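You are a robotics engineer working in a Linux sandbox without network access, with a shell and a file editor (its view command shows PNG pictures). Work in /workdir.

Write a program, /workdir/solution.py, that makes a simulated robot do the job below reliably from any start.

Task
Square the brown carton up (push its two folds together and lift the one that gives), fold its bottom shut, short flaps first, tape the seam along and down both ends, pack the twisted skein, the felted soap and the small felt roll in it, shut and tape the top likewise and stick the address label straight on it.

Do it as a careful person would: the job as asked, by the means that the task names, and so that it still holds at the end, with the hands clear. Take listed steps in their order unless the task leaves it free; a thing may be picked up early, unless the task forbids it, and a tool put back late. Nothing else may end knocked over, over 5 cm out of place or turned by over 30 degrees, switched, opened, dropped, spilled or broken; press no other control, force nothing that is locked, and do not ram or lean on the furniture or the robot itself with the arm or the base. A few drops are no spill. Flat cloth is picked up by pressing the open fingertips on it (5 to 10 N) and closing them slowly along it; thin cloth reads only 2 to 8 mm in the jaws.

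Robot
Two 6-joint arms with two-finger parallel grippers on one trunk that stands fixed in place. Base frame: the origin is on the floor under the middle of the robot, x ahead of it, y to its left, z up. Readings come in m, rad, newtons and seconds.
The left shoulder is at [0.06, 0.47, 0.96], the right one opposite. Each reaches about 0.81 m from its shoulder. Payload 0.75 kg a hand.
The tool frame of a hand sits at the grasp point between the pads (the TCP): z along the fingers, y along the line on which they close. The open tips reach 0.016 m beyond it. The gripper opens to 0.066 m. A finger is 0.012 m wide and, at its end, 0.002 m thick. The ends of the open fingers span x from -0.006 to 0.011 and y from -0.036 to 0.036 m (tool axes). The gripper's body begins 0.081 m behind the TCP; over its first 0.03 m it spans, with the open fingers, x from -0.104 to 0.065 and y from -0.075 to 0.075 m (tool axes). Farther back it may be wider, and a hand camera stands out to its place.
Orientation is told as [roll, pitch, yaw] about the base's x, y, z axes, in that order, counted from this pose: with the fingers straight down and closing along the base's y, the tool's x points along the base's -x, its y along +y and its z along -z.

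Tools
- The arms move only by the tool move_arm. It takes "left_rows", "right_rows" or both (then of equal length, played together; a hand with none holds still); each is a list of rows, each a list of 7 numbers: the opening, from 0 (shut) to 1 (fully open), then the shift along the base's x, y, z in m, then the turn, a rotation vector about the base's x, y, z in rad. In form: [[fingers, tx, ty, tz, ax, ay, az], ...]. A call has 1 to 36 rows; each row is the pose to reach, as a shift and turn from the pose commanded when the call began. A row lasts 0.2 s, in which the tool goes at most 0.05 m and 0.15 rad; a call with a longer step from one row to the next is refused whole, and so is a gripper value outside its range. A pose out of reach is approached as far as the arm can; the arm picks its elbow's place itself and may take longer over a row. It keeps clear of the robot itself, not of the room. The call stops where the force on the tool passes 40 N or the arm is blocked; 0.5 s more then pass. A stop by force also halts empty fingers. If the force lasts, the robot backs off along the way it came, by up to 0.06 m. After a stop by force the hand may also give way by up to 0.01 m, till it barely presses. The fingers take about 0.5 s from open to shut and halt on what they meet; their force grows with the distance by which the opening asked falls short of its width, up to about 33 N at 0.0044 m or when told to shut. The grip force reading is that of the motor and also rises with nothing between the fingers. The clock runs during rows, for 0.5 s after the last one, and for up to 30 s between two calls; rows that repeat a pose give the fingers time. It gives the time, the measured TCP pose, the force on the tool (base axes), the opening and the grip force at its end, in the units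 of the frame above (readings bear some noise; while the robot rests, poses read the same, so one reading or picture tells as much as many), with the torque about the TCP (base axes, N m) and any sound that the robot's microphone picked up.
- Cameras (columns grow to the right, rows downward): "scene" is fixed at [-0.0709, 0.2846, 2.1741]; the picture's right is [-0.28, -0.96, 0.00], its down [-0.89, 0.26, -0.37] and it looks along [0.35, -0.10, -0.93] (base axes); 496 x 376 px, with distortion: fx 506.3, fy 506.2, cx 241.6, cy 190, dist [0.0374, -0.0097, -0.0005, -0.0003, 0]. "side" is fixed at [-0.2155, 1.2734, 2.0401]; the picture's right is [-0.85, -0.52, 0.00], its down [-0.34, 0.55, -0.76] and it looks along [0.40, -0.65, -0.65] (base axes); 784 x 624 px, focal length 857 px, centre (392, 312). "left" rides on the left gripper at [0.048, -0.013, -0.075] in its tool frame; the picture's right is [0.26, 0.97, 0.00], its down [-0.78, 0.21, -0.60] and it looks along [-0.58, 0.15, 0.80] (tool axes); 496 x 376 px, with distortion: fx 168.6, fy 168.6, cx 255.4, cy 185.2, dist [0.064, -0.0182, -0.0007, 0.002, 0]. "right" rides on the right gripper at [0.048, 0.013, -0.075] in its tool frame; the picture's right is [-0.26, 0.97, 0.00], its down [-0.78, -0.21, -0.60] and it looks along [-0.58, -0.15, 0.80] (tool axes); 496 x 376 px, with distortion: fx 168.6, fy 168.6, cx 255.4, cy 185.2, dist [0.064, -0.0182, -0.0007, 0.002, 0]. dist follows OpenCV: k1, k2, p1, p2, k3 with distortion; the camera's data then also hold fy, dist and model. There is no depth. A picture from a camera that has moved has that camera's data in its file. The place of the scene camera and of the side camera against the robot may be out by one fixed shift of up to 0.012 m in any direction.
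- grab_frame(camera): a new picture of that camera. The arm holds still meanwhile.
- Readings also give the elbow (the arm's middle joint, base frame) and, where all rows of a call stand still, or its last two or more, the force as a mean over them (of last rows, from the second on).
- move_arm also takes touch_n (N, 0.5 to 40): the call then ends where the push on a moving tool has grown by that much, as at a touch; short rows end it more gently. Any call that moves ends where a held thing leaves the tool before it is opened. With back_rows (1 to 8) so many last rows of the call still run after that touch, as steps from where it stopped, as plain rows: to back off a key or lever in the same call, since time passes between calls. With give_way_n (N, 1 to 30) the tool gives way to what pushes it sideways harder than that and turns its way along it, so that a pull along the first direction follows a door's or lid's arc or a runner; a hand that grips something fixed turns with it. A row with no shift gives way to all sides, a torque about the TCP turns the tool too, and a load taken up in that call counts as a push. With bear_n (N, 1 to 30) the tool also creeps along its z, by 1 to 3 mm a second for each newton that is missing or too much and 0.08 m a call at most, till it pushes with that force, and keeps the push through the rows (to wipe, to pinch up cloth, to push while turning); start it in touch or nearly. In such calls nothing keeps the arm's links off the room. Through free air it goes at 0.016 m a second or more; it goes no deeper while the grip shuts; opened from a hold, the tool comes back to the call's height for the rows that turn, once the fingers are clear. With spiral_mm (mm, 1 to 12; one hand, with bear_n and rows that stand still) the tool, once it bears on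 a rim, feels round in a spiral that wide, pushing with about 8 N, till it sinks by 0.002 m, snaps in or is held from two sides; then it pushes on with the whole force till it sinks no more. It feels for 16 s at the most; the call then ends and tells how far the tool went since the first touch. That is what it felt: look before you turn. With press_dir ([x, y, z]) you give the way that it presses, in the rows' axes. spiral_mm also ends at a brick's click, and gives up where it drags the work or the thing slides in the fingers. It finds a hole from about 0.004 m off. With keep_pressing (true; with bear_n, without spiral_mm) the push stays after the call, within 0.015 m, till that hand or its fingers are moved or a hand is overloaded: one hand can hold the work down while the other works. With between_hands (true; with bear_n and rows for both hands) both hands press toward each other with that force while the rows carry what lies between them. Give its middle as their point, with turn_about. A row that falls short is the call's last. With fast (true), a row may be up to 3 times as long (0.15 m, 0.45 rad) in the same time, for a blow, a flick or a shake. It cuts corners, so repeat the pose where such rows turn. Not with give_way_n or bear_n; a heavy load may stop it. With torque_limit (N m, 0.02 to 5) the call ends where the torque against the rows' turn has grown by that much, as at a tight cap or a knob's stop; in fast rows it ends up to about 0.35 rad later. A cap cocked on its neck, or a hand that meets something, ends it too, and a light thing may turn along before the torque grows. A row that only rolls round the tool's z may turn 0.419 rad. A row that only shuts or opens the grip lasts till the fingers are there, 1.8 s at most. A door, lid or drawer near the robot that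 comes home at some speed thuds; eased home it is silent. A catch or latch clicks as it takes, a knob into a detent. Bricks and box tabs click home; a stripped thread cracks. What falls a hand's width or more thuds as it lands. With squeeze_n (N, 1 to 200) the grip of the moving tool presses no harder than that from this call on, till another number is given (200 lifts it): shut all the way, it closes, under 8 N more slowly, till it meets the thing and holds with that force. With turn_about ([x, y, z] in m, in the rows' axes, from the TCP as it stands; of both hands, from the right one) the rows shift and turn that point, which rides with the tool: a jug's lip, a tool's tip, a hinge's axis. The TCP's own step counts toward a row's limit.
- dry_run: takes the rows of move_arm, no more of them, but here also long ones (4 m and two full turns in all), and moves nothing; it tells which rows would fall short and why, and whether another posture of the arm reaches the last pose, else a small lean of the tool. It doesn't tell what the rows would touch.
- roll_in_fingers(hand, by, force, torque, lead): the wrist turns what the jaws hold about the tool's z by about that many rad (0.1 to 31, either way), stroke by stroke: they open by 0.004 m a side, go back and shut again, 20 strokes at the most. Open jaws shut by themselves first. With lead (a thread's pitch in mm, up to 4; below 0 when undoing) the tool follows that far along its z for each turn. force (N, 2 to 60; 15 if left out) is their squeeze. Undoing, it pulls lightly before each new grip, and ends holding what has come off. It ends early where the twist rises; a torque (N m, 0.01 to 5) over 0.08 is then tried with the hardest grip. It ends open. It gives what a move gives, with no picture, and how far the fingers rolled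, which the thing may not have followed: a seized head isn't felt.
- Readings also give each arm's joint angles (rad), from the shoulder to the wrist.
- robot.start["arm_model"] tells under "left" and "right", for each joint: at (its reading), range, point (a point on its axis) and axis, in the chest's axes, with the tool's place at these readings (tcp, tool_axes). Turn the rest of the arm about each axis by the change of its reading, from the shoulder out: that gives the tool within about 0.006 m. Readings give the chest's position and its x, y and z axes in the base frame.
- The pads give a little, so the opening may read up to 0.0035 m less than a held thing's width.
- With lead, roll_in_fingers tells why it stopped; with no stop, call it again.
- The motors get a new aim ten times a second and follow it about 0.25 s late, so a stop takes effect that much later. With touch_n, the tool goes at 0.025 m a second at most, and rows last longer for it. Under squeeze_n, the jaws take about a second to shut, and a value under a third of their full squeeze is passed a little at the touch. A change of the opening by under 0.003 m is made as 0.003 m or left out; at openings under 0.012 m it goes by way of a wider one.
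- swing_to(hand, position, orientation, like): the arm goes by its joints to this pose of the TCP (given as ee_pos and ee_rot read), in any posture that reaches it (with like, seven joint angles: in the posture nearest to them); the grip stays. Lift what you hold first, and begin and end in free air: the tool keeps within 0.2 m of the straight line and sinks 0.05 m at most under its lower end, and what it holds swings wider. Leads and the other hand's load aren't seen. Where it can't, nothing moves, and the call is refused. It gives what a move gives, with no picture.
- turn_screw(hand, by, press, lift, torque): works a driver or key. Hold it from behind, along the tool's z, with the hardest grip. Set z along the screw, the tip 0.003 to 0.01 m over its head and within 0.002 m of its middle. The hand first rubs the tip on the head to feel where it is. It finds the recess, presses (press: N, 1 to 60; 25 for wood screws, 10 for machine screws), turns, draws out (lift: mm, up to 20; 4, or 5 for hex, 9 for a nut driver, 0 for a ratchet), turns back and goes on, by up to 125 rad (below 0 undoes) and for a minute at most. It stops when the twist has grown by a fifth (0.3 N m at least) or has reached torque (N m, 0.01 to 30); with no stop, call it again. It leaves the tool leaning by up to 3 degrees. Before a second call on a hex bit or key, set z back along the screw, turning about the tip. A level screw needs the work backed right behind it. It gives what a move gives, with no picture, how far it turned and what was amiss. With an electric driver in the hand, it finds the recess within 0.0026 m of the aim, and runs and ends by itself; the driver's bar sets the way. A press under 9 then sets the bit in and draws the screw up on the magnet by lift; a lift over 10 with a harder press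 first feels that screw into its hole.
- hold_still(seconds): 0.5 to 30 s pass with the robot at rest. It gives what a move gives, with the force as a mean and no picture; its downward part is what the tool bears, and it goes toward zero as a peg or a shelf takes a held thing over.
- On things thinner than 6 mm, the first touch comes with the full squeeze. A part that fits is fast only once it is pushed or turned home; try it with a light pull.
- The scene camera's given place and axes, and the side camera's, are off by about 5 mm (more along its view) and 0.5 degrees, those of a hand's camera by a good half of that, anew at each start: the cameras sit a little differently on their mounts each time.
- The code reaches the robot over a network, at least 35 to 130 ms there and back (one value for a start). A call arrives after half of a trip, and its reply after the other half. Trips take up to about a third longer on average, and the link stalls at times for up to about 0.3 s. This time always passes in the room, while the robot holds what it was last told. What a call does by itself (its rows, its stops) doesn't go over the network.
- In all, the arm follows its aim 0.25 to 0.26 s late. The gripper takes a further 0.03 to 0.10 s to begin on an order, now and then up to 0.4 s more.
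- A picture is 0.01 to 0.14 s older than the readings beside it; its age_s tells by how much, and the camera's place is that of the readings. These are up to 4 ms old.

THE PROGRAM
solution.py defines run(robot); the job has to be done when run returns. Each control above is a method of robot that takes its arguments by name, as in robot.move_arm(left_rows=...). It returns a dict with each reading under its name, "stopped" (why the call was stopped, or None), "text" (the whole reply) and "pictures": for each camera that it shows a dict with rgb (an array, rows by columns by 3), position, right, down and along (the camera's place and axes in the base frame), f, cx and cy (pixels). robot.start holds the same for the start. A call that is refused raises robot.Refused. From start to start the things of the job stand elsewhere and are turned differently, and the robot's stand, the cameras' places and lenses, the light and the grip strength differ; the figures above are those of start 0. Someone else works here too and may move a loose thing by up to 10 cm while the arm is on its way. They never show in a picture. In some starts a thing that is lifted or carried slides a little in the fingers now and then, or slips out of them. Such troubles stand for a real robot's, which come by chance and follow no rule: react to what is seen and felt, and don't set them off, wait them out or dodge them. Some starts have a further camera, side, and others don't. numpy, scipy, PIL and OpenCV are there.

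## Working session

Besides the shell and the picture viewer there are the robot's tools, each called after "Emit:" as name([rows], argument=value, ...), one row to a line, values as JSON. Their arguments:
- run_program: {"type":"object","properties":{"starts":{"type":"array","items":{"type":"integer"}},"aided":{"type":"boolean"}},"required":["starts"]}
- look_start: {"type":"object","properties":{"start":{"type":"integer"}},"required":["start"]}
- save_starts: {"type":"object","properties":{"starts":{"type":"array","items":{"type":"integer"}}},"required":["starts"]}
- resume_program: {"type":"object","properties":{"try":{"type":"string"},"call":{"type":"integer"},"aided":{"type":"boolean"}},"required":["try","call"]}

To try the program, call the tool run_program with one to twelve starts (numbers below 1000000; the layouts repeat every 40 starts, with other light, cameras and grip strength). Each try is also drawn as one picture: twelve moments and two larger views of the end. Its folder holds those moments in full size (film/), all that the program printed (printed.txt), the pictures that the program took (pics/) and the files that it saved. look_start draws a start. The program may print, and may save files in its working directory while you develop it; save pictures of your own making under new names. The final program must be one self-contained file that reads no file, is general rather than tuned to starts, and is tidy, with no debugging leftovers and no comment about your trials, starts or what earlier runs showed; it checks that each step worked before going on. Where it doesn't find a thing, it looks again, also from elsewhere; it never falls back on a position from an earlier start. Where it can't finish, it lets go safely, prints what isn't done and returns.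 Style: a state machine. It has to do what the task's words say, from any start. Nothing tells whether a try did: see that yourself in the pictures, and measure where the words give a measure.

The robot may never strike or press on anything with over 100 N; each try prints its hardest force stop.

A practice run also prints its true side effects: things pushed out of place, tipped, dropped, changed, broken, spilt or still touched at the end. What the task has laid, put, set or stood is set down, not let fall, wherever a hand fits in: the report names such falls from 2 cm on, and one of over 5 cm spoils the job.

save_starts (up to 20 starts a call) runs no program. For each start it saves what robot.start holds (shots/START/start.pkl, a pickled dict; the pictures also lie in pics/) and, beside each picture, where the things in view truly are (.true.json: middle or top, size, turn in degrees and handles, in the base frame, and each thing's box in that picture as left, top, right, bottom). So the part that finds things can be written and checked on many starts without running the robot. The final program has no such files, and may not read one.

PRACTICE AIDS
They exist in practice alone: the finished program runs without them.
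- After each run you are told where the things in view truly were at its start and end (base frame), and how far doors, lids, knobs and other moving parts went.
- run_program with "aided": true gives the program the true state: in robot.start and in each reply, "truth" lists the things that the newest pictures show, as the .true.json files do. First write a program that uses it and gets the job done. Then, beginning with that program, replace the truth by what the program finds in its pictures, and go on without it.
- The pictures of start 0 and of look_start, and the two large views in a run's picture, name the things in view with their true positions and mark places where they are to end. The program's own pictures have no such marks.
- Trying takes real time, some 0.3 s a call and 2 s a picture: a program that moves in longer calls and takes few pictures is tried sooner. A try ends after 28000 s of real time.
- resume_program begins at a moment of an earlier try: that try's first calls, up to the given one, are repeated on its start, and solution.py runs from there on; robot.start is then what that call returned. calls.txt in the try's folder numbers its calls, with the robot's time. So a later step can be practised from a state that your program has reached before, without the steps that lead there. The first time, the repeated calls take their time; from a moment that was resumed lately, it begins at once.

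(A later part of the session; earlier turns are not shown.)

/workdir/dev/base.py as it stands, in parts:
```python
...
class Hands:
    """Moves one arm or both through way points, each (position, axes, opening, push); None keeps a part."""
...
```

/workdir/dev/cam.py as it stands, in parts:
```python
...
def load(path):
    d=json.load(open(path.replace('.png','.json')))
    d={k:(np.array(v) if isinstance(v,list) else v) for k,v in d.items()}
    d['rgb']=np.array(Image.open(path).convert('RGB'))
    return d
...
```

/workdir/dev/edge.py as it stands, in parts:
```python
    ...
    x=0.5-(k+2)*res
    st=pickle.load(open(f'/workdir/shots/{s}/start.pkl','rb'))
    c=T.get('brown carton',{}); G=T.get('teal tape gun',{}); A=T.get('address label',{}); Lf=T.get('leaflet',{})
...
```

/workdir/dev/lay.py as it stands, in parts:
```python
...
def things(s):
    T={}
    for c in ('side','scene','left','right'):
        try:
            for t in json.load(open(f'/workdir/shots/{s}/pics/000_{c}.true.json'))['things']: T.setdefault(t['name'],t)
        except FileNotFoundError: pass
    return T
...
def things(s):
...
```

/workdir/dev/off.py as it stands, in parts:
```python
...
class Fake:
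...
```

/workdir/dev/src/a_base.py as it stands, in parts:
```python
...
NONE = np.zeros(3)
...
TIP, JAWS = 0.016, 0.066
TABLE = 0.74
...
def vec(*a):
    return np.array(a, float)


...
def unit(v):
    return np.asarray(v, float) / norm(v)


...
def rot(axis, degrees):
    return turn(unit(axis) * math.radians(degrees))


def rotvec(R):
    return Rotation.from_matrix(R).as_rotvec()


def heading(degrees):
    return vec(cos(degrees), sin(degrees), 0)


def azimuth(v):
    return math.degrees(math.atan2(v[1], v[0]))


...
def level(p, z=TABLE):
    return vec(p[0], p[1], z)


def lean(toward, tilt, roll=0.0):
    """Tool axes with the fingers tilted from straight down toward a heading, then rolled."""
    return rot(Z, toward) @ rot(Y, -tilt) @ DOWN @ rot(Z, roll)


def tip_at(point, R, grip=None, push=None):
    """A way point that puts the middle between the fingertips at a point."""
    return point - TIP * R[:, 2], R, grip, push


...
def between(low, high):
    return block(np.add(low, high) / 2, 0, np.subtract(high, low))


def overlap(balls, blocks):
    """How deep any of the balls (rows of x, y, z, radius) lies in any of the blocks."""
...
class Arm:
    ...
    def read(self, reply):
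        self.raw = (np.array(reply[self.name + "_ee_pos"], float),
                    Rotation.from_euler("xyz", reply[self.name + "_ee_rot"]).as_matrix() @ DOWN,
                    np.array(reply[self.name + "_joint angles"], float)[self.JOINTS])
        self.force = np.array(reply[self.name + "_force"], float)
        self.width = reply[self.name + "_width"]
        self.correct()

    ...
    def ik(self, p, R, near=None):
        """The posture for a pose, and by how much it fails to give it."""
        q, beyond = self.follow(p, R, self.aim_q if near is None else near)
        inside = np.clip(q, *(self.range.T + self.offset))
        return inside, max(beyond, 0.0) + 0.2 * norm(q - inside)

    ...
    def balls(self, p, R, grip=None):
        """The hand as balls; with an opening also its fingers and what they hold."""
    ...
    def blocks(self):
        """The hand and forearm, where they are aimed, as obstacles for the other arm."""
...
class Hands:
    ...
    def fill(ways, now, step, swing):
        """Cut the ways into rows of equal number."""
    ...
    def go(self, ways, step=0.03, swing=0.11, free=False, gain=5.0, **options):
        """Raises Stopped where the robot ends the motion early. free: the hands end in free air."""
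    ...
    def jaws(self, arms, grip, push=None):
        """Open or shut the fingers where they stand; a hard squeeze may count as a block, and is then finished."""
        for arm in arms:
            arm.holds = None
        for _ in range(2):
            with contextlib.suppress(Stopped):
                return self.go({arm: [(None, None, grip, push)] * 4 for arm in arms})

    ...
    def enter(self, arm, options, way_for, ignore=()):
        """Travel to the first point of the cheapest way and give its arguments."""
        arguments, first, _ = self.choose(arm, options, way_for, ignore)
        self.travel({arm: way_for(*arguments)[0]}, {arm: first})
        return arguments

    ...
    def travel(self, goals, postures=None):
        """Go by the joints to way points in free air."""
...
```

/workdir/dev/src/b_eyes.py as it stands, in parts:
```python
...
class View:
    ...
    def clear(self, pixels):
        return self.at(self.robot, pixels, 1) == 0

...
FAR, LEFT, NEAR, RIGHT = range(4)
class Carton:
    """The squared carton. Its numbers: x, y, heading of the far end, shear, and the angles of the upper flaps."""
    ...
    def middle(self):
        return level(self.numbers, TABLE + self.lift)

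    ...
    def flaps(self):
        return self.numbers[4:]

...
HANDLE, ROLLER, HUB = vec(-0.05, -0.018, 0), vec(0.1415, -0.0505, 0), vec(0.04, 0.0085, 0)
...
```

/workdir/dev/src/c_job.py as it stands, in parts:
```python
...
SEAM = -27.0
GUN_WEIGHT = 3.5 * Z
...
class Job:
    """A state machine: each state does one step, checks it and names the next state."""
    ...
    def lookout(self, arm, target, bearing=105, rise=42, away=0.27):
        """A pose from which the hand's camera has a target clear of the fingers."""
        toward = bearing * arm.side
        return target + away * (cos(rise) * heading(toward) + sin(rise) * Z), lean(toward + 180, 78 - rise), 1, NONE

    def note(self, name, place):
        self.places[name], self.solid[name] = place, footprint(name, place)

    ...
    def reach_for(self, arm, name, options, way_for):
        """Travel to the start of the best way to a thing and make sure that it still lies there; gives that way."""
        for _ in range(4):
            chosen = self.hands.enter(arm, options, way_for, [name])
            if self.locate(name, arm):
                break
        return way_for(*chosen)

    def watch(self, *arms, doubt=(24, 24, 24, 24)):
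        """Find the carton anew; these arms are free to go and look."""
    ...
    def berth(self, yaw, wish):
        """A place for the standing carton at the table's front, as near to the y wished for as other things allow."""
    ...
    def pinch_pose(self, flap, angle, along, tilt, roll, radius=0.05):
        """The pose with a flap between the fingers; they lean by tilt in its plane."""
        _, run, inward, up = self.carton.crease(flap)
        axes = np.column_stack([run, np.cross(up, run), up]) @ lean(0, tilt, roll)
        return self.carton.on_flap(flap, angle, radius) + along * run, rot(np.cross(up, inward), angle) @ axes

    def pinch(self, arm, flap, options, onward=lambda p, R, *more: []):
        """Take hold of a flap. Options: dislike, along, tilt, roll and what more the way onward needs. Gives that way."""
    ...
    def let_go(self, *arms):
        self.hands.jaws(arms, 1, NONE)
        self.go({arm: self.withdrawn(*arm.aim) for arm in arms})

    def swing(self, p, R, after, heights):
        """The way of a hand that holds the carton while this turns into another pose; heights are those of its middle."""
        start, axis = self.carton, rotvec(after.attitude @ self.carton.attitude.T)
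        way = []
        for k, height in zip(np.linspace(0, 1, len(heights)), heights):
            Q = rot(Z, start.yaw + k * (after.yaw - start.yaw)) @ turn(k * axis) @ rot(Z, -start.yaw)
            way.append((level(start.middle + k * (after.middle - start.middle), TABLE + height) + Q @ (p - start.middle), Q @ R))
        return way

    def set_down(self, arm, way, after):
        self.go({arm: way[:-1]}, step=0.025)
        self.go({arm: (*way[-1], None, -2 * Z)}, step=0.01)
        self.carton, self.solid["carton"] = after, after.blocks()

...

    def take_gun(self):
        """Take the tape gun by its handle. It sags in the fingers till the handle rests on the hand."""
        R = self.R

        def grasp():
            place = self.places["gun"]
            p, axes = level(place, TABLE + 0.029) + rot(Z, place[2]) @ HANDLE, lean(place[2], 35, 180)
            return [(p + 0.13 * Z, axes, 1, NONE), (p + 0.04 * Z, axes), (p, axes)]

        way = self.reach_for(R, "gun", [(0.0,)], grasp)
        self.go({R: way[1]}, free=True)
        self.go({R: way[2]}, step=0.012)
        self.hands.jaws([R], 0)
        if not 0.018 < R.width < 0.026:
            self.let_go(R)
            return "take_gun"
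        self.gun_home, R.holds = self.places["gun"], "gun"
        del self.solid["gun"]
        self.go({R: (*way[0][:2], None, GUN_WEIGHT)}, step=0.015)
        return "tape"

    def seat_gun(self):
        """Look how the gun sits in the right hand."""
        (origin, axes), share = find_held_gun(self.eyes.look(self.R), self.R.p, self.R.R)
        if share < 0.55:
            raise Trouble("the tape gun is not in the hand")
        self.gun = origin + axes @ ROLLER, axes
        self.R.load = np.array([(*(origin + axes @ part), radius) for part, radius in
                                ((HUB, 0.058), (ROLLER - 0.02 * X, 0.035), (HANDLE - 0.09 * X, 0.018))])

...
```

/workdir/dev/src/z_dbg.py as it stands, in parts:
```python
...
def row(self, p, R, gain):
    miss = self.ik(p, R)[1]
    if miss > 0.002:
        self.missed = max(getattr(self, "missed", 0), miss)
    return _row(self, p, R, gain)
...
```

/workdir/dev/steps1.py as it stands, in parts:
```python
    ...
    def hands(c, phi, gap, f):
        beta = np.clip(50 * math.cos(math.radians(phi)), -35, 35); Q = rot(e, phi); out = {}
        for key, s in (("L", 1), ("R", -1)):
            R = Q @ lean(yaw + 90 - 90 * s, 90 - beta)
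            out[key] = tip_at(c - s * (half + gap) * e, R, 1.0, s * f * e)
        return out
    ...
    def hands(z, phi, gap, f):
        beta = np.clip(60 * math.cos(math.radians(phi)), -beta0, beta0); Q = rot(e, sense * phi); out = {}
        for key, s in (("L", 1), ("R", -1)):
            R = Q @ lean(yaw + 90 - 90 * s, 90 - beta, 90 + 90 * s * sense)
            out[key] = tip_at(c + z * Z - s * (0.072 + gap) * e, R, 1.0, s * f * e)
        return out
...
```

```bash
cd /workdir; cat dev/src/d_run.py dev/src/z_dbg.py dev/mk.sh dev/off.py; cat tmp/q.py; ls runs | tail -30; ls shots | head -50
```

```text
def run(robot):
    job, state = Job(robot), "survey"
    while state != "done":
        state = getattr(job, state)()


# ---------------------------------------------------------------- development aids
import pickle, time, os, glob, traceback, json
np.set_printoptions(precision=3, suppress=True, linewidth=200)
CFG = json.load(open("/workdir/tmp/cfg.json"))
LOG = open("log.txt", "w")
def log(*a):
    print(*a, file=LOG, flush=True)
def say(*a):
    print(*a); log(*a)
class Spy:
    Refused = Exception
    def __init__(self, robot):
        self.robot, self.start, self.n, self.truth, self.last, self.Refused = robot, robot.start, 0, {}, robot.start, robot.Refused
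    def move_arm(self, **k):
        self.n += 1; self.last = self.robot.move_arm(**k); r = self.last["stopped"]
        if r: (log if "as much as was asked" in r else say)(f"  STOP {self.n}", r[8:90])
        return self.last
    def grab_frame(self, **k):
        self.n += 1; r = self.robot.grab_frame(**k)
        self.truth.update({t["name"]: {**t, "n": self.n} for t in r.get("truth", [])}); return r
    def __getstate__(self):
        return {k: v for k, v in self.__dict__.items() if k in ("n", "truth")}
    def fresh(self, age=3):
        return {k: t for k, t in self.truth.items() if t["n"] > self.n - age}
_row = Arm.row
def row(self, p, R, gain):
    miss = self.ik(p, R)[1]
    if miss > 0.002:
        self.missed = max(getattr(self, "missed", 0), miss)
    return _row(self, p, R, gain)
Arm.row = row
_go = Hands.go
SHORTS = {"left bottom flap": "lb", "right bottom flap": "rb", "front bottom flap": "fb", "back bottom flap": "bb", "left top flap": "lt", "right top flap": "rt", "front top flap": "ft", "back top flap": "bt", "left wall": "W", "right wall": "W", "back wall": "Wb"}
def peek(hands, cams=None):
    spy = hands.robot; cams = cams or CFG.get("cams", ["scene"]); n0 = spy.n
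    for c in cams: spy.grab_frame(camera=c)
    T = spy.fresh(len(cams)); c = T.get("brown carton"); spy.n = n0
    for t in T.values(): t["n"] = n0 - 10
    A = {SHORTS[k[13:]]: round(t["now"]) for k, t in T.items() if k[13:] in SHORTS}
    out = " ".join(f"{k}{v}" for k, v in sorted(A.items()) if v) + (f" c {c['centre']} {c['yaw']:.0f} t{c.get('tilt')}" if c else "")
    for name in CFG.get("things", []):
        t = T.get(NAMES[name]); out += f" {name} {t['centre']} {t['yaw']:.0f} t{t.get('tilt')}" if t else ""
    t, job = T.get("teal tape gun"), JOB[0]
    if t and c and hands.R.holds == "gun" and hasattr(job, "gun"):
        G = hands.R.R @ job.gun[1]; a, b = unit(G @ vec(-0.093, -0.018, 0)), unit(np.subtract(t["handles"][0], t["centre"]))
        G = turn(np.cross(a, b)) @ G; r = t["centre"] + G @ ROLLER; mid, yaw = true_middle(T, job.carton); e = heading(yaw)
        out += f" ROLLER {(1000 * vec((r - mid) @ e, (r - mid) @ heading(yaw + 90), r[2] - job.carton.top[2])).round()} psi {wrap(math.degrees(math.atan2(G[2, 0], -G[:, 0] @ e)) + 180) - 180:.0f} err {((hands.R.p + hands.R.R @ job.gun[0] - r) * 1000).round()} boxerr {((job.carton.middle - mid) * 1000).round()[:2]} {job.carton.yaw - yaw:.0f}"
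    log("      ", out); return T
JOB = [None]
def true_middle(T, carton):
    c, e = np.array(T["brown carton"]["centre"]), heading(T["brown carton"]["yaw"])
    n = np.cross(Z, e); n *= np.sign(n @ (carton.middle - c))
    return c + 0.072 * n, carton.yaw + wrap(T["brown carton"]["yaw"] - carton.yaw, 180)
def go(self, ways, *a, **k):
    import sys
    f = sys._getframe(1); where = f"{f.f_code.co_name}:{f.f_lineno}"
    if f.f_code.co_name in CFG.get("peek", []):
        ways = {x: [w] if isinstance(w, tuple) else list(w) for x, w in ways.items()}; n = max(map(len, ways.values())); m = CFG.get("every", 1)
        for i in range(0, n, m):
            go1(self, {x: w[min(i, len(w) - 1):i + m] for x, w in ways.items()}, where, *a, **{**k, "free": k.get("free") and i + m >= n}); peek(self)
    else:
        go1(self, ways, where, *a, **k)
def go1(self, ways, where, *a, **k):
    n = len(self.heard)
    r = None
    try:
        _go(self, ways, *a, **k)
    except Stopped as ex:
        r = ex
    log(f" [{self.robot.n} {self.robot.last['time_s']:.0f}s {where}]", *(f"{x.name[0]} {x.tip} e{((x.p - x.aim[0]) * 1000).round().astype(int)} r{np.degrees(norm(rotvec(x.R @ x.aim[1].T))):.0f} F{x.force.round().astype(int)} w{x.width}" for x in ways))
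    for x in ways:
        if getattr(x, "missed", 0):
            (say if x.missed > 0.008 else log)(f"  REACH {where} {x.name} short {x.missed:.3f} to {x.aim[0]} q {x.aim_q.round(2)}"); x.missed = 0.0
    if self.heard[n:]:
        log("  ", " | ".join(self.heard[n:])[:200])
    if r:
        log("  ^ raised in", where); raise r
Hands.go = go
_choose = Hands.choose
def choose(self, arm, *a, **k):
    r = _choose(self, arm, *a, **k); (say if r[2] > 2.5 else log)(f"  choose {arm.name}", [round(float(v), 3) for v in r[0]], r[1].round(1), f"{r[2]:.2f}"); return r
Hands.choose = choose
SPY = [None]
def dump(tag, views, *more):
    pickle.dump(([(v.rgb, v.camera, v.position, v.axes, v.K, v.dist, v.gain) for v in views], SPY[0].fresh(len(views)), *more), open(f"{tag}{SPY[0].n:03d}.pkl", "wb"))
def carton_error(c, numbers, T):
    k = Carton(c.pose, 0, 0, 0); k.numbers = numbers; out = []
    for f in range(4):
        m = k.crease(f)[0]
        t = min((t for n, t in T.items() if n.endswith("flap")), key=lambda t: norm(m - t["pivot"]), default=None)
        out.append("?" if not t or norm(m - t["pivot"]) > 0.045 else f"{'{:.0f},{:.0f},{:.0f}'.format(*((m - t['pivot']) * 1000))}@{numbers[4 + f]:.0f}/{t['now']:.0f}")
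    return " ".join(out)
_fit = Carton.fit
def fit(self, views, span, doubt):
    t0 = time.process_time(); numbers, share = _fit(self, views, span, doubt)
    dump("fit", views, self.pose, self.numbers.copy(), span, doubt, numbers)
    (say if (CFG.get("fits") or share < 0.66) and self.pose != "lying" else log)(f"  fit {SPY[0].n} {self.pose} {numbers[0]:.3f} {numbers[1]:.3f} {numbers[2]:.0f} sh{numbers[3]:.0f} q{share:.2f}", carton_error(self, numbers, SPY[0].fresh()), f"{time.process_time() - t0:.0f}s")
    return numbers, share
Carton.fit = fit
_find_flat = find_flat
def find_flat(views, *a):
    p, share = _find_flat(views, *a); t = SPY[0].fresh(len(views)).get("brown carton")
    log("  flat", p, f"{share:.2f}", t and (t["centre"], t["yaw"])); return p, share
NAMES = dict(skein='twisted skein', roll='small felt roll', soap='felted soap', gun='teal tape gun', label='address label')
_spot = spot
def spot(name, views, *a, **k):
    p, score = _spot(name, views, *a, **k); t = SPY[0].fresh(len(views) * 2).get(NAMES[name])
    if len(views) < 5: dump("spot", views, name, a, p)
    log("  spot", name, p, f"{score:.2f}", t and f"err {((p[:2] - t['centre'][:2]) * 1000).round()} {wrap(p[2] - t['yaw'] - 90 * (name == 'label'), 180):.0f}"); return p, score
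_held = find_held_gun
def find_held_gun(view, p, R):
    seat, share = _held(view, p, R)
    log(f"  held {np.degrees(np.arctan2(seat[1][2, 0], seat[1][0, 0])):.0f} roller {(seat[0] + seat[1] @ ROLLER)} q{share:.2f}"); return seat, share
def key(r):
    return np.r_[r["left_ee_pos"], r["right_ee_pos"], r["left_ee_rot"], r["right_ee_rot"], r["time_s"] * 0.002]
def run(robot):
    spy = SPY[0] = Spy(robot); job, state = Job(spy), "survey"; JOB[0] = job
    if robot.start["time_s"] > 1:
        f = min(sorted(glob.glob("/workdir/runs/*/state*.key"), reverse=True), key=lambda f: round(norm(np.loadtxt(f) - key(robot.start)), 3))
        state, old = unpack(open(f[:-3] + "pkl", "rb").read()); print("resumed", f[14:], state, f"{norm(np.loadtxt(f) - key(robot.start)):.3f}")
        state = CFG.get("as", {}).get(state, state)
        spy.n, spy.truth = old.hands.robot.n, old.hands.robot.truth; old.hands.robot = spy
        for x in (old.L, old.R): x.__dict__.setdefault("holds", None)
        old.go = old.hands.go; job.__dict__.update(old.__dict__)
    trail, seen = [], {}
    try:
        while state != "done" and hasattr(job, state):
            open(f"state{spy.n:03d}.pkl", "wb").write(pack((state, job))); np.savetxt(f"state{spy.n:03d}.key", key(spy.last))
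            log("==", state, spy.n); trail.append(f"{state}@{spy.n}"); seen[state] = seen.get(state, 0) + 1
            if seen[state] > CFG.get('max', 5) or state == CFG.get("stop") and seen[state] >= CFG.get("nth", 1) and len(trail) > 1:
                break
            job.visits[state] += 1
            state = getattr(job, state)()
    except Exception:
        say("".join(traceback.format_exc().splitlines(True)[-4:]))
    print(" ".join(trail), "->", state)
import io
CLASSES = dict(Job=Job, Hands=Hands, Arm=Arm, Eyes=Eyes, Carton=Carton, Spy=Spy)
def pack(x):
    class P(pickle.Pickler):
        def persistent_id(self, o):
            return o.__name__ if isinstance(o, type) and o in CLASSES.values() else None
    go_, x[1].go = x[1].go, None
    b = io.BytesIO(); P(b).dump(x); x[1].go = go_; return b.getvalue()
def unpack(b):
    class U(pickle.Unpickler):
        def persistent_load(self, i):
            return CLASSES[i]
    return U(io.BytesIO(b)).load()
#!/bin/bash
# usage: mk.sh '{"stop":"state"}' [extra.py]  builds the debug program;  mk.sh final   builds the plain one
cd /workdir/dev/src
if [ "$1" = final ]; then cat a_base.py b_eyes.py c_job.py d_run.py > /workdir/solution.py
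else echo "$1" > /workdir/tmp/cfg.json; cat a_base.py b_eyes.py c_job.py d_run.py z_dbg.py $2 > /workdir/solution.py; fi
python3 -m py_compile /workdir/solution.py
import sys, pickle, time, glob
sys.path.insert(0, '/workdir/dev')
exec(open('/workdir/dev/src/a_base.py').read()); exec(open('/workdir/dev/src/b_eyes.py').read())
import lay
from PIL import Image
np.set_printoptions(precision=1, suppress=True, linewidth=200)
class Fake:
    def __init__(self, start): self.start = start
def survey(s):
    start, log = pickle.load(open(f'/workdir/runs/060_start{s}/survey.pkl', 'rb'))
    h = Hands(Fake(start)); e = Eyes(h); views = []
    for cam, r in log:
        a = {'left': h.L, 'right': h.R}.get(cam)
        if a:
            a.read(start); p0, R0, _ = a.raw; c0 = start['pictures'][cam]; c = r['pictures'][cam]
            A = lambda c: np.column_stack([c[k] for k in ("right", "down", "along")])
            R = Rotation.from_matrix(A(c) @ A(c0).T @ R0).as_matrix(); p = c['position'] - R @ R0.T @ (c0['position'] - p0)
            a.raw = p, R, max(a.postures(p, R)[0], key=lambda q: q[4])
        views.append(View(r['pictures'][cam], cam, {'left': h.L, 'right': h.R}.get(cam)))
    truth = {t['name']: t for _, r in log for t in r['truth']}
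    return h, e, views, {**lay.things(s), **truth}
def calibrated(s):
    h, e, views, T = survey(s)
    h.L.offset, h.L.shift, h.R.offset, h.R.shift, e.mounts = pickle.load(open(f'/workdir/tmp/cal{s}.pkl', 'rb'))
    for v in views: v.place(e.mounts[v.camera])
    e.balance(views, (*T['brown carton']['centre'][:2], T['brown carton']['yaw']))
    return h, e, views, T
exec(open('/workdir/dev/off.py').read()); exec(open('/workdir/dev/src/c_job.py').read())
np.set_printoptions(precision=2)
start = pickle.load(open('/workdir/shots/0/start.pkl','rb')); job = Job(Fake(start)); h = job.hands; L, R = h.L, h.R
def show(arm, way, q):
    qs = []
    for w in h.fill({arm: way}, {arm: (*way[0][:2], 1, NONE)}, 0.03, 0.1)[arm]: q, b = arm.follow(w[0], w[1], q); qs.append(np.r_[q, b])
    qs = np.array(qs); return f"q4 {qs[:,3].min():.1f}..{qs[:,3].max():.1f} q5 {qs[:,4].min():.2f}..{qs[:,4].max():.2f} b{qs[:,6].max():.2f} room {min(arm.room(q[:6]).min() for q in qs):.2f}"
for x, y in ((0.36, -0.02), (0.36, 0.08), (0.41, 0.02), (0.465, -0.02), (0.465, 0.08)):
    front = x - 0.086
    carton = Carton("bottom up", x, y, -27); job.solid["carton"] = []
    job.solid["back"] = [between(((0.18 if x < 0.37 else front) + 0.35, -0.02, 0), (1, 0.7, 1.04))]
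    seam, left = heading(carton.yaw), heading(carton.yaw + 90)
    after = Carton("on end", *(carton.middle + (max(0.37, front + 0.04) - x) / seam[0] * seam)[:2], carton.yaw)
    def way(arm, spin, slant, roll):
        def at(angle, gap, force=0.0, up=0.0):
            k = angle / 90
            grip = level((1 - k) * (carton.middle - 0.05 * seam) + k * (after.middle + 0.0085 * seam)) + (0.13 * cos(angle) + 0.159 * sin(angle) + up) * Z
            return tip_at(grip + arm.side * (0.0735 + gap) * left, rot(left, angle - spin) @ lean(carton.yaw - 90 * arm.side, 90 - slant, roll), 0.7, -arm.side * force * left)
        return [at(0, 0.05, 0, 0.05), at(0, 0.025)] + [at(a, 0, 10, 0.015) for a in range(0, 91, 15)] + [at(90, 0.04), at(90, 0.05, 0, 0.1)]
    out = f"{x} {y}"
    for arm in (L, R):
        args, q, cost = h.choose(arm, [(0.02 * abs(slant - 10), spin, slant, 0) for spin in (30, 45, 65, 85) for slant in (4, 10, 18, 26)], lambda *a: way(arm, *a), ["hand"])
        out += f" | {args} {cost:.2f} {show(arm, way(arm, *args), q)}"
    print(out)
    job.carton = after; job.solid["carton"] = after.blocks()
    out = "      up"
    for arm, flap in ((L, LEFT), (R, RIGHT)):
        goal = Carton("upright", x - 0.01, 0.08, -35); k = 1 if flap == LEFT else -1
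        def w2(along, tilt, roll):
            p, A = job.pinch_pose(flap, 0, along, tilt, roll); off = job.pinch_pose(flap, 0, along, tilt, roll, 0.11)[0]
            poses = [(off - 0.02 * A[:, 2], A, 1, NONE), (p, A)] + job.swing(p, A, goal, (0.109, 0.135, 0.145, 0.14, 0.125, 0.1, 0.075, 0.052))
            return poses + [job.withdrawn(*poses[-1])]
        args, q, cost = h.choose(arm, [(0.01 * abs(tilt - 35), k * along, -k * tilt, roll) for along in (0.03,) for tilt in (0, 10, 20, 30, 40) for roll in (0, 180)], w2, ["hand", "carton"])
        out += f" | {args} {cost:.2f} {show(arm, w2(*args), q)}"
    print(out)
062_start21
062_start5
063_start5
064_start0
064_start21
064_start5
065_start0
066_start0
067_start0
067_start21
067_start22
068_start22
069_start22
070_start22
071_start22
072_start22
073_start22
074_start22
075_start0
076_start0
077_start0
078_start0
078_start10
078_start21
078_start5
079_start0
080_start0
081_start0
082_start0
083_start0
0
1
10
11
12
13
14
15
16
17
18
19
2
20
21
22
23
24
25
26
27
28
29
3
30
31
32
33
34
35
36
37
38
39
4
5
6
7
8
9
```

View /workdir/start0/pics/000_side.png

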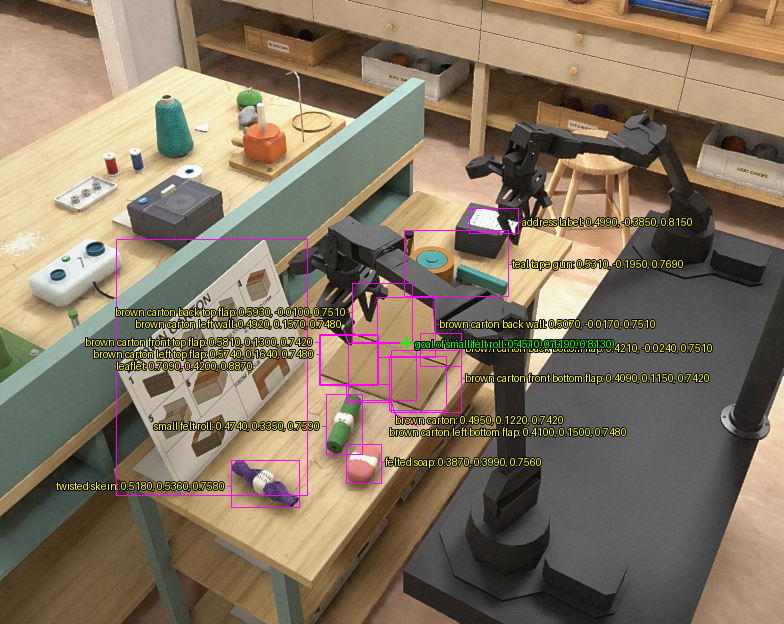

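```bash
cd /workdir; ls runs/083_start0 runs/083_start0/film | head -60; cat dev/lay.py; grep -l "0.0735" dev/*.py dev/src/*.py
```

```text
runs/083_start0:
calls.txt
film.png
fit130.pkl
log.txt
printed.txt
solution.py
spot133.pkl
state120.key
state120.pkl
state123.key
state123.pkl
state130.key
state130.pkl
state137.key
state137.pkl
import json, numpy as np, math
def things(s):
    T={}
    for c in ('side','scene','left','right'):
        try:
            for t in json.load(open(f'/workdir/shots/{s}/pics/000_{c}.true.json'))['things']: T.setdefault(t['name'],t)
        except FileNotFoundError: pass
    return T
def H(d): return np.array([math.cos(math.radians(d)),math.sin(math.radians(d))])
def rect(c,yaw,l,w):
    u=H(yaw);v=H(yaw+90)
    return np.array([np.array(c[:2])+a*l/2*u+b*w/2*v for a in np.linspace(-1,1,15) for b in np.linspace(-1,1,7)])
def gunpts(t):
    u=H(t['yaw']);v=H(t['yaw']+90);c=np.array(t['centre'][:2])
    P=[c+0.04*u+0.0085*v+0.054*H(a) for a in range(0,360,15)]+[c+a*u+(-0.018+b)*v for a in np.linspace(-0.155,-0.02,10) for b in (-0.013,0.013)]+[c+0.1415*u-0.0505*v+0.014*H(a) for a in range(0,360,60)]+[c+0.13*u-0.025*v]
    return np.array(P)
if __name__=='__main__':
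  for s in range(40):
    T=things(s); c=T['brown carton']; e=H(c['yaw']); n=H(c['yaw']+90); C=np.array(c['centre'][:2])
    items=np.vstack([rect(T[k]['centre'],T[k]['yaw'],*T[k]['size'][:2]) for k in ('twisted skein','felted soap','small felt roll') if k in T])
    if 'teal tape gun' not in T or 'address label' not in T: print(s,C,c['yaw'],'hidden',[k for k in ('teal tape gun','address label') if k not in T]); continue
    g=gunpts(T['teal tape gun'])
    def clear(P,side,band):
        a=(P-C)@e; b=(P-C)@n
        m=np.abs(b)<band
        if not m.any(): return 0.3
        return min(0.3,(-0.105-a[m].max()) if side<0 else (a[m].min()-0.245))
    print(s,C,int(c['yaw']),'L %.3f %.3f  R %.3f %.3f'%(clear(items,-1,0.05),clear(items,-1,0.125),clear(g,1,0.05),clear(g,1,0.125)),'gun',T['teal tape gun']['centre'][:2],int(T['teal tape gun']['yaw']),'lab',T['address label']['centre'][:2] if 'address label' in T else None,int(T['address label']['yaw']),'leaf',T['leaflet']['centre'][:2],int(T['leaflet']['yaw']))

_things = things
def things(s):
    T = _things(s)
    if 'brown carton' not in T:
        k = T.get('brown carton inside')
        if k:
            e = H(k['yaw']); n = H(k['yaw'] + 90); c = np.array(k['top'][:2]) + 0.0445 * n
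            T['brown carton'] = dict(centre=[*c, 0.742], yaw=k['yaw'])
    return T
dev/e32.py
dev/steps1.pyls: cannot access 'runs/083_start0/film': No such file or directory
```

```bash
cd /workdir; cat dev/e32.py; echo ------; cat dev/e33.py | head -60; grep -n "def " dev/steps1.py
```

```text
def run(robot):
    b = Hands(robot); b.L.grip = 1; b.R.grip = 1
    def trial(beta, roll, grip, force, z0=0.115):
        c, ya, yb = frame(b); e = heading(ya + 90); s = heading(ya)
        def hands(z, gap, f):
            out = {}
            for key, k in (("L", 1), ("R", -1)):
                R = lean(azimuth(k * e), 90 - beta, roll * k)
                out[key] = tip_at(c + z * Z - k * (0.0735 + gap) * e, R, grip, k * f * e)
            return out
        b.travel(**hands(z0 + 0.02, 0.04, 0))
        b.go(**hands(z0, 0.003, 0), step=0.01); b.go(**hands(z0, 0, force), step=0.01)
        b.go(**hands(z0 + 0.035, 0, force), step=0.01); p = b.pose()
        print(f"beta {beta} roll {roll} grip {grip}: {tang(b.L, e):.1f} {tang(b.R, e):.1f} z {p[0][2]} yaw {ya} -> {p[1]} tilt {p[2]}", b.L.q.round(1), b.R.q.round(1))
        b.go(**hands(z0, 0, force), step=0.01); b.go(**hands(z0, 0, 0)); b.go(**hands(z0, 0.04, 0), free="LR")
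    for beta, roll, grip in ((5, 0, 0), (12, 0, 1), (19, 0, 1), (12, 60, 0), (12, 90, 0), (20, 90, 0), (12, 90, 1), (20, 90, 1), (30, 90, 1), (14, 130, 0), (22, 140, 1)):
        trial(beta, roll, grip, 10)
    b.dump()
------
def run(robot):
    b = Hands(robot); b.L.grip = 1; b.R.grip = 1
    c, ya, yb = frame(b)
    foot = tip_on_end(b, c, ya)
    b.travel(L=(vec(0.3, 0.3, 1.05), lean(-30, 0), 1))
    set_upright(b, foot, ya, vec(0.37, 0.02, TABLE), 150)
    b.look("scene"); b.dump()
2:def square(b, c, yaw, end=140):
13:    def slide(th):
15:    def arc(th):
18:    def force(th):
20:    def at(ts):
27:    def over(th, push):
34:def roll(b, c0, c1, yaw, half, phi0, phi1, lift, force=5.0, peek=False):
37:    def hands(c, phi, gap, f):
43:    def go(poses, **k):
57:def stand_up(b, c, yaw, goal, goal_yaw):
77:def frame(b, fresh=True):
91:def fold(b, c, d, normal, half, rim, r=0.05, tilt=58, grip=0.5, stops=(20, 45, 70, 90), keep=False):
93:    def at(th, s):
97:    def go(ts, **k):
99:    def out(s, gap, up):
111:def tang(a, d):
114:def yaw_by(b, c, across, rim, angle, goal):
122:def crease(b, key, w, n, side, depth=0.024):
125:    def at(x, z, grip=1):
133:def pinch(b, key, p, side, down=4):
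138:def let_go(b, keys, up=0.07):
141:def recrease(b, key, w, n, side, depth=0.026):
143:    def at(x, z, grip=1):
153:def push_long(b, key, w, n, stops, r=0.055, tilt=55, grip=0.5):
155:    def at(th):
164:def vee(b, key, w, n, stops, r=0.045, tilt=45, press=12, start=0):
169:    def at(th, f=0, r=r):
172:    def arc(th):
180:def straddle(b, c, ya):
183:    def at(th):
191:def steady(b, key, w, n, r=0.04, press=12):
199:def flip(b, c, ya, force=12.0, sense=-1, beta0=40):
202:    def hands(z, phi, gap, f):
208:    def go(poses, **k):
221:def tip_on_end(b, c, ya, force=10.0, grip=0.7, z0=0.13, off=0.05):
223:    def hands(phi, gap, f, up=0.0):
230:    def go(poses, **k):
242:def set_upright(b, foot, ya, goal, goal_ya, tilt=55, roll=180):
250:    def at(phi, up):
```

```bash
cd /workdir; sed -n 199,275p dev/steps1.py; python3 dev/lay.py | head -45
```

```text
def flip(b, c, ya, force=12.0, sense=-1, beta0=40):
    """Squeeze the long walls and turn end over end; ya heads to the near end."""
    e = heading(ya + 90); yaw = ya + 90
    def hands(z, phi, gap, f):
        beta = np.clip(60 * math.cos(math.radians(phi)), -beta0, beta0); Q = rot(e, sense * phi); out = {}
        for key, s in (("L", 1), ("R", -1)):
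            R = Q @ lean(yaw + 90 - 90 * s, 90 - beta, 90 + 90 * s * sense)
            out[key] = tip_at(c + z * Z - s * (0.072 + gap) * e, R, 1.0, s * f * e)
        return out
    def go(poses, **k):
        return b.go(L=[p["L"] for p in poses], R=[p["R"] for p in poses], **k)
    z0 = 0.10
    b.travel(**hands(z0 + 0.10, 0, 0.05, 0), like={'R': vec(0.8, 0, 2, -0.4, -0.4, -2.5)}); b.joints()
    go([hands(z0, 0, 0.03, 0)], free="LR"); b.show("beside")
    go([hands(z0, 0, 0.005, 0), hands(z0, 0, 0.0, force)], step=0.01); b.show(f"squeezed {tang(b.L, e):.1f} {tang(b.R, e):.1f}"); b.tr()
    go([hands(z0 + 0.07, 0, 0.0, force)], step=0.015); b.show("lifted"); b.tr()
    for a in (0, 60, 120):
        go([hands(z0 + 0.07, phi, 0, force) for phi in range(a + 15, a + 61, 15)], step=0.02); b.show(f"{a + 60} {tang(b.L, e):.1f} {tang(b.R, e):.1f}"); b.tr(); b.joints()
    go([hands(0.175 - z0, 180, 0, force)], step=0.012); b.show("down"); b.tr()
    go([hands(0.175 - z0, 180, 0.0, 0), hands(0.175 - z0, 180, 0.04, 0)], step=0.01, free="LR"); b.tr()
    go([hands(0.2, 180, 0.07, 0)], free="LR")

def tip_on_end(b, c, ya, force=10.0, grip=0.7, z0=0.13, off=0.05):
    s = heading(ya); e = heading(ya + 90)
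    def hands(phi, gap, f, up=0.0):
        t = math.radians(phi); out = {}
        g = c + (0.11 * phi / 90 - off) * s + (z0 * math.cos(t) + (0.107 + off) * math.sin(t) + up) * Z
        for key, k in (("L", 1), ("R", -1)):
            R = lean(azimuth(k * e), 86, k * (phi - 30))
            out[key] = tip_at(g - k * (0.0735 + gap) * e, R, grip, k * f * e)
        return out
    def go(poses, **k):
        return b.go(L=[p["L"] for p in poses], R=[p["R"] for p in poses], **k)
    b.travel(**hands(0, 0.05, 0, 0.05)); b.joints()
    go([hands(0, 0.025, 0)], free="LR")
    go([hands(0, 0.003, 0), hands(0, 0, force)], step=0.01); b.show("squeezed"); b.tr()
    go([hands(phi, 0, force, 0.015) for phi in (0, 15, 30, 45)], step=0.02); b.show("45"); b.tr(); b.joints()
    go([hands(phi, 0, force, 0.015) for phi in (60, 75, 90)], step=0.02); b.show("90"); b.tr(); b.joints()
    go([hands(90, 0, force, -0.004)], step=0.008); b.show("down"); b.tr()
    go([hands(90, 0, 0, -0.004), hands(90, 0.04, 0)], step=0.01, free="LR"); b.tr()
    go([hands(90, 0.05, 0, 0.12)], free="LR")
    return c + (0.11 - off + 0.1745 - z0) * s

def set_upright(b, foot, ya, goal, goal_ya, tilt=55, roll=180):
    s = heading(ya); e = heading(ya + 90)
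    p = foot - 0.15 * s + 0.137 * Z + 0.072 * e; R = lean(ya, tilt, roll)
    b.travel(R=(p - 0.06 * R[:, 2] + 0.05 * Z, R, 1)); b.joints()
    b.go(R=(p - 0.05 * R[:, 2], R), free="R")
    b.go(R=(p, R), step=0.015); b.show("at flap", "R")
    b.go(R=[(None, None, 0)] * 4); b.show("pinched", "R"); b.tr()
    end = goal + 0.03 * heading(goal_ya) + 0.072 * heading(goal_ya + 90)
    def at(phi, up):
        t = math.radians(phi); q = p + (end - p) * phi / 90; q[2] = TABLE + 0.137 * math.cos(t) + 0.15 * math.sin(t) + up
        return q, rot(Z, (goal_ya - ya) * phi / 90) @ rot(e, phi) @ R
    for part in ((0, 15, 30), (45, 60), (75, 90)):
        b.go(R=[at(phi, 0.03) for phi in part], step=0.025); b.show(part[-1], "R"); b.tr(); b.joints()
    b.go(R=(*at(90, 0), None, -2 * Z), step=0.01); b.show("down", "R"); b.tr()
    b.go(R=[(None, None, 1, 0 * Z)] * 3); b.tr()
    b.go(R=(b.R.aim[0] - 0.07 * b.R.aim[1][:, 2],), free="R"); b.tr()
0 [0.495 0.122] -85 L 0.042 0.042  R 0.018 0.017 gun [0.531, -0.195] -3 lab [0.499, -0.385] -81 leaf [0.709, 0.42] -88
1 [0.465 0.11 ] -90 L 0.064 0.034  R 0.043 0.041 gun [0.489, -0.243] 6 lab [0.495, -0.41] -90 leaf [0.684, 0.32] -90
2 [0.379 0.138] -82 L 0.096 0.042  R 0.170 0.160 gun [0.481, -0.309] -6 lab [0.541, -0.487] -92 leaf [0.634, 0.27] -90
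3 [0.375 0.128] -95 L 0.078 0.029  R 0.149 0.030 gun [0.451, -0.232] 23 lab [0.299, -0.443] -115 leaf [0.584, 0.32] -90
4 [0.415 0.21 ] -90.0 hidden ['teal tape gun']
5 [0.422 0.247] -72 L 0.028 0.025  R 0.089 0.089 gun [0.539, -0.127] 11 lab [0.499, -0.306] -103 leaf [0.638, 0.352] -85
6 [0.515 0.11 ] -90.0 hidden ['teal tape gun']
7 [0.365 0.09 ] -71 L 0.088 0.073  R 0.074 0.074 gun [0.422, -0.276] -4 lab [0.535, -0.46] -86 leaf [0.634, 0.27] -90
8 [0.46  0.125] -87 L 0.027 0.025  R 0.094 0.088 gun [0.514, -0.268] 3 lab [0.563, -0.435] -72 leaf [0.718, 0.324] -89
9 [0.388 0.106] -79 L 0.108 0.013  R 0.058 0.055 gun [0.472, -0.237] -3 lab [0.451, -0.46] -56 leaf [0.661, 0.258] -89
10 [0.418 0.103] -82 L 0.023 0.010  R 0.040 0.019 gun [0.515, -0.215] 11 lab [0.562, -0.438] -71 leaf [0.661, 0.271] -86
11 [0.41  0.197] -84 L 0.072 0.042  R 0.148 0.067 gun [0.55, -0.167] 16 lab [0.622, -0.394] -72 leaf [0.727, 0.4] -90
12 [0.436 0.102] -91 L 0.048 0.048  R 0.098 0.042 gun [0.508, -0.246] -5 lab [0.556, -0.432] -110 leaf [0.656, 0.356] -87
13 [0.443 0.173] -70 L 0.300 0.047  R 0.046 0.034 gun [0.591, -0.128] 9 lab [0.596, -0.326] -115 leaf [0.716, 0.388] -86
14 [0.465 0.21 ] -90 L 0.127 0.079  R 0.044 0.042 gun [0.489, -0.144] 6 lab [0.495, -0.31] -90 leaf [0.684, 0.42] -90
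15 [ 0.417 -0.014] -77 L 0.030 0.028  R 0.057 0.057 gun [0.504, -0.354] -6 lab [0.38, -0.538] -120 leaf [0.618, 0.208] -91
16 [0.415 0.01 ] -90.0 hidden ['teal tape gun']
17 [0.385 0.048] -78 L 0.041 0.041  R 0.106 0.103 gun [0.494, -0.35] 14 lab [0.587, -0.532] -105 leaf [0.662, 0.243] -96
18 [0.415 0.21 ] -90 L 0.147 0.003  R 0.044 0.042 gun [0.439, -0.144] 6 lab [0.445, -0.31] -90 leaf [0.634, 0.42] -90
19 [0.456 0.031] -105 L 0.041 0.041  R 0.108 0.018 gun [0.49, -0.312] 4 lab [0.539, -0.529] -100 leaf [0.677, 0.23] -91
20 [0.403 0.141] -80 L 0.045 0.019  R 0.119 0.109 gun [0.504, -0.255] -3 lab [0.406, -0.417] -109 leaf [0.661, 0.308] -86
21 [0.483 0.067] -98 L 0.093 0.093  R 0.093 0.050 gun [0.603, -0.22] 20 lab [0.571, -0.427] -76 leaf [0.734, 0.32] -90
22 [0.387 0.214] -90 L 0.067 0.060  R 0.073 0.046 gun [0.439, -0.144] 6 lab [0.445, -0.31] -90 leaf [0.634, 0.42] -90
23 [0.439 0.115] -77 L 0.109 0.094  R 0.064 0.062 gun [0.554, -0.25] 31 lab [0.649, -0.476] -80 leaf [0.734, 0.27] -90Traceback (most recent call last):
  File "/workdir/dev/lay.py", line 19, in <module>
    T=things(s); c=T['brown carton']; e=H(c['yaw']); n=H(c['yaw']+90); C=np.array(c['centre'][:2])
                   ~^^^^^^^^^^^^^^^^
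KeyError: 'brown carton'
```

```bash
cd /workdir; python3 - <<'E'
p='dev/src/c_job.py'; s=open(p).read()
s=s.replace('''    def swing(self, p, R, after, heights):
        """The way of a hand that holds the carton while this turns into another pose; heights are those of its middle."""
        start, axis = self.carton, rotvec(after.attitude @ self.carton.attitude.T)
''','''    def swing(self, p, R, after, heights, sense=1):
        """The way of a hand that holds the carton while this turns into another pose; heights are those of its middle."""
        start, axis = self.carton, sense * rotvec(after.attitude @ self.carton.attitude.T)
''')
a=s.index('    def take_gun(self):'); b=s.index('    def seat_gun(self):')
s=s[:a]+'''    def to_handle(self):
        """The way down to the tape gun's handle."""
        place = self.places["gun"]
        p, axes = level(place, TABLE + 0.029) + rot(Z, place[2]) @ HANDLE, lean(place[2], 35, 180)
        return [(p + 0.13 * Z, axes), (p + 0.04 * Z, axes), (p, axes)]

    def take_gun(self):
        """Take the tape gun by its handle. It sags in the fingers till the handle rests on the hand."""
        R = self.R
        way = self.reach_for(R, "gun", [(0.0,)], self.to_handle)
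        self.go({R: (*way[1], 1)}, free=True)
        self.go({R: way[2]}, step=0.012)
        self.hands.jaws([R], 0)
        if not 0.018 < R.width < 0.026:
            self.let_go(R)
            return "take_gun"
        R.holds, self.solid["gun"] = "gun", []
        self.go({R: (*way[0], None, GUN_WEIGHT)}, step=0.015)
        return "tape"

    def put_gun(self):
        R, way = self.R, self.to_handle()
        self.hands.travel({R: way[0]})
        self.go({R: [way[1], (way[2][0] + 0.003 * Z, None, None, 0.3 * GUN_WEIGHT)]}, step=0.009)
        self.hands.jaws([R], 1, NONE)
        self.go({R: way[0]})
        self.note("gun", self.places["gun"])
        self.watch(self.L, R, doubt=(0, 24, 0, 24))
        return "tip_over" if self.carton.pose == "bottom up" else "take_label"

'''+s[b:]
s+='''
    # ------------------------------------------------------------ turning the carton over

    def tip_over(self):
        """Take the carton between both hands and turn it onto its far end."""
        carton, after = self.carton, Carton("on end", *self.berth(0, 0.05))

        def turned(arm, spin, slant):
            inward = heading(carton.yaw - 90 * arm.side)
            axes = rot(heading(carton.yaw + 90), -spin) @ lean(azimuth(inward), 90 - slant)
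            p = tip_at(carton.middle - 0.05 * heading(carton.yaw) - 0.0735 * inward + 0.009 * Z, axes)[0]
            poses = self.swing(p, axes, after, (0.138, 0.162, 0.176, 0.179, 0.171, 0.153, 0.125), -1)
            pushes = [10 * heading(yaw - 90 * arm.side) for yaw in np.linspace(carton.yaw, after.yaw, len(poses))]
            end, last, out = poses[-1][0] - 0.019 * Z, poses[-1][1], -unit(pushes[-1])
            return ([(p - 0.05 * inward + 0.05 * Z, axes, 0.7, NONE), (p - 0.025 * inward, axes), (p - 0.003 * inward, axes), (p, axes, 0.7, pushes[0])]
                    + [(*pose, None, push) for pose, push in zip(poses, pushes)]
                    + [(end, last), (end, last, None, NONE), (end + 0.03 * out, last), (end + 0.05 * out + 0.07 * Z, last)])

        ways, options = {}, [(0.03 * abs(slant - 7), spin, slant) for spin in (30, 45, 65, 85) for slant in (3, 7, 12)]
        for arm in (self.L, self.R):
            ways[arm] = turned(arm, *self.hands.enter(arm, options, lambda *chosen: turned(arm, *chosen), ["carton", "hand"]))
        self.go({arm: way[1] for arm, way in ways.items()}, free=True)
        for part, step in ((slice(2, 4), 0.01), (slice(4, -4), 0.02), (slice(-4, -1), 0.008), (slice(-1, None), 0.03)):
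            self.go({arm: way[part] for arm, way in ways.items()}, step=step)
        self.carton, self.solid["carton"] = after, after.blocks()
        self.watch(self.L, self.R)
        return "set_upright"

    def set_upright(self):
        """Take the left flap and stand the carton on its taped bottom."""
        goals = {yaw: Carton("upright", *self.berth(yaw, 0.09)) for yaw in (-20, -10, 0, 10)}

        def onward(p, R, yaw):
            return self.swing(p, R, goals[yaw], (0.109, 0.135, 0.145, 0.142, 0.13, 0.112, 0.088, 0.052))

        options = [(0.01 * abs(tilt - 50) + 0.01 * abs(yaw + 20), 0.03, -tilt, roll, yaw)
                   for tilt in (40, 50, 60) for roll in (0, 180) for yaw in goals]
        way, yaw = self.pinch(self.L, LEFT, options, onward)
        self.set_down(self.L, way, goals[yaw])
        self.let_go(self.L)
        self.watch(self.L, self.R)
        return "spread"
'''
open(p,'w').write(s)
p='dev/src/a_base.py'; s=open(p).read()
s=s.replace('''            arm.holds = None
        for _''','''            arm.holds, arm.load = None, np.zeros((0, 4))
        for _''')
open(p,'w').write(s)
E
cat > tmp/q.py <<'E'
exec(open('/workdir/dev/off.py').read()); exec(open('/workdir/dev/src/c_job.py').read())
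np.set_printoptions(precision=2)
start = pickle.load(open('/workdir/shots/0/start.pkl','rb')); job = Job(Fake(start)); h = job.hands; L, R = h.L, h.R
job.carton = Carton("on end", 0.4, 0.05, 0)
for t in (-50, 50):
    for al in (0.03, -0.03):
        p, A = job.pinch_pose(LEFT, 0, al, t, 0); print(t, al, p, A[:,2], job.swing(p, A, Carton("upright", 0.4, 0.09, 0), (0.109, 0.052))[-1][1][:,2],job.swing(p, A, Carton("upright", 0.4, 0.09, 0), (0.109, 0.052))[-1][0])
E
python3 tmp/q.py
```

```text
-50 0.03 [0.3  0.12 0.88] [ 0.64  0.   -0.77] [-0.77  0.   -0.64] [0.43 0.16 0.89]
-50 -0.03 [0.3  0.12 0.82] [ 0.64  0.   -0.77] [-0.77  0.   -0.64] [0.37 0.16 0.89]
50 0.03 [0.3  0.12 0.88] [0.64 0.   0.77] [ 0.77  0.   -0.64] [0.43 0.16 0.89]
50 -0.03 [0.3  0.12 0.82] [0.64 0.   0.77] [ 0.77  0.   -0.64] [0.37 0.16 0.89]
```

```bash
cd /workdir; sed -i 's/options = \[(0.01 \* abs(tilt - 50) + 0.01 \* abs(yaw + 20), 0.03, -tilt, roll, yaw)/options = [(0.01 * abs(tilt - 40) + 0.01 * abs(yaw + 20), 0.015, -tilt, roll, yaw)/; s/for tilt in (40, 50, 60) for roll in (0, 180) for yaw in goals\]/for tilt in (20, 30, 40) for roll in (0, 180) for yaw in goals]/' dev/src/c_job.py
cat > dev/sim.py <<'E'
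"""Kinematic stand-in for the robot: follows commands exactly, no pictures."""
exec(open('/workdir/dev/off.py').read()); exec(open('/workdir/dev/src/c_job.py').read())
np.set_printoptions(precision=2)
OUT = []
def _go(self, ways, step=0.03, swing=0.11, **k):
    ways = {arm: [way] if isinstance(way, tuple) else list(way) for arm, way in ways.items()}
    rows = self.fill(ways, {arm: (*arm.aim, arm.grip, arm.push) for arm in ways}, step, swing)
    who = sys._getframe(1).f_code.co_name; miss = {a: 0 for a in ways}; hit = 0
    for i in range(len(next(iter(rows.values())))):
        for arm in ways:
            p, A, arm.grip, arm.push = rows[arm][i]; miss[arm] = max(miss[arm], arm.ik(p, A)[1]); arm.row(p, A, 5); arm.p, arm.R = arm.aim; arm.q = arm.aim_q
        hit = max(hit, overlap(self.L.balls(*self.L.aim), self.R.blocks()))
    for arm in ways:
        if miss[arm] > 0.004: OUT.append(f"!{who} {arm.name[0]} short {miss[arm]:.3f}")
    if hit > 0.004: OUT.append(f"!{who} hands {hit:.3f}")
Hands.go = _go
_choose = Hands.choose
def choose(self, arm, *a, **k):
    r = _choose(self, arm, *a, **k); OUT.append(f"{arm.name[0]}{[round(float(v), 3) if abs(v) < 1 and v else int(v) for v in r[0]]}{r[2]:.1f}".replace(" ", "")); return r
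Hands.choose = choose
WIDTH = [0.003]
_jaws = Hands.jaws
def jaws(self, arms, grip, push=None):
    _jaws(self, arms, grip, push)
    for a in arms: a.width = max(grip * JAWS, WIDTH[0])
Hands.jaws = jaws
def watch(self, *arms, **k):
    if arms: self.hands.travel({arm: self.lookout(arm, self.carton.middle) for arm in arms})
    self.solid["carton"] = self.carton.blocks()
Job.watch = watch
Job.locate = lambda *a, **k: True
Job.stands_still = lambda *a, **k: True
NAMES = dict(skein='twisted skein', roll='small felt roll', soap='felted soap', gun='teal tape gun', label='address label')
def make(s):
    job = Job(Fake(pickle.load(open(f'/workdir/shots/{s}/start.pkl', 'rb')))); T = lay.things(s)
    job.front = T['leaflet']['centre'][0] - 0.385 if 'leaflet' in T else 0.3
    job.solid["back"] = [between((job.front + 0.35, -0.02, 0), (1, 0.7, 1.04)), between((job.front + 0.49, -1, 0), (1, 1, 1.1))]
    for k, n in NAMES.items():
        if n in T: job.note(k, vec(*T[n]['centre'][:2], T[n]['yaw'] + 90 * (k == 'label')))
        else: job.solid[k] = []
    OUT.clear(); return job
E
cat > tmp/q.py <<'E'
exec(open('/workdir/dev/sim.py').read())
for s, front in ((3, 0.18), (15, 0.22), (22, 0.25), (0, 0.33), (21, 0.38), (23, 0.38), (19, 0.3)):
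    job = make(s); job.front = front
    job.solid["back"] = [between((job.front + 0.35, -0.02, 0), (1, 0.7, 1.04)), between((job.front + 0.49, -1, 0), (1, 1, 1.1))]
    job.carton = Carton("bottom up", *job.berth(SEAM, 0.015)); job.carton.flaps[:] = 90; job.watch(job.L, job.R)
    a = job.carton.numbers[:2].copy(); job.tip_over(); b = job.carton.numbers[:2].copy(); job.set_upright()
    print(s, a, b, job.carton.numbers[:3], *OUT)
E
python3 tmp/q.py
```

```text
3 [0.36 0.02] [0.36 0.05] [ 0.36  0.09 10.  ] l[65,7]0.2 r[30,7]0.3 l[0.015,-40,180,10]0.7
15 [ 0.36 -0.03] [0.36 0.01] [ 0.36 -0.   10.  ] l[65,7]0.1 r[30,7]0.3 l[0.015,-20,0,10]1.1
22 [0.36 0.07] [0.36 0.05] [  0.36   0.09 -10.  ] l[65,7]0.2 r[30,7]0.3 l[0.015,-30,0,-10]0.6
0 [0.42 0.02] [0.41 0.05] [ 0.41  0.09 10.  ] l[85,7]0.1 r[30,7]0.2 l[0.015,-30,0,10]0.7
21 [0.47 0.02] [0.46 0.05] [ 0.46  0.09 10.  ] l[30,7]0.1 r[30,7]0.2 l[0.015,-20,0,10]1.3
23 [0.47 0.02] [0.46 0.05] [ 0.46  0.09 10.  ] l[30,7]0.1 r[30,7]0.2 l[0.015,-20,0,10]1.3
19 [0.39 0.02] [0.38 0.05] [ 0.38  0.06 10.  ] l[65,7]0.2 r[30,7]0.3 l[0.015,-40,0,10]0.8
```

```bash
cd /workdir; dev/mk.sh '{"fits":1,"stop":"spread"}'
```

```text
(no output)
```

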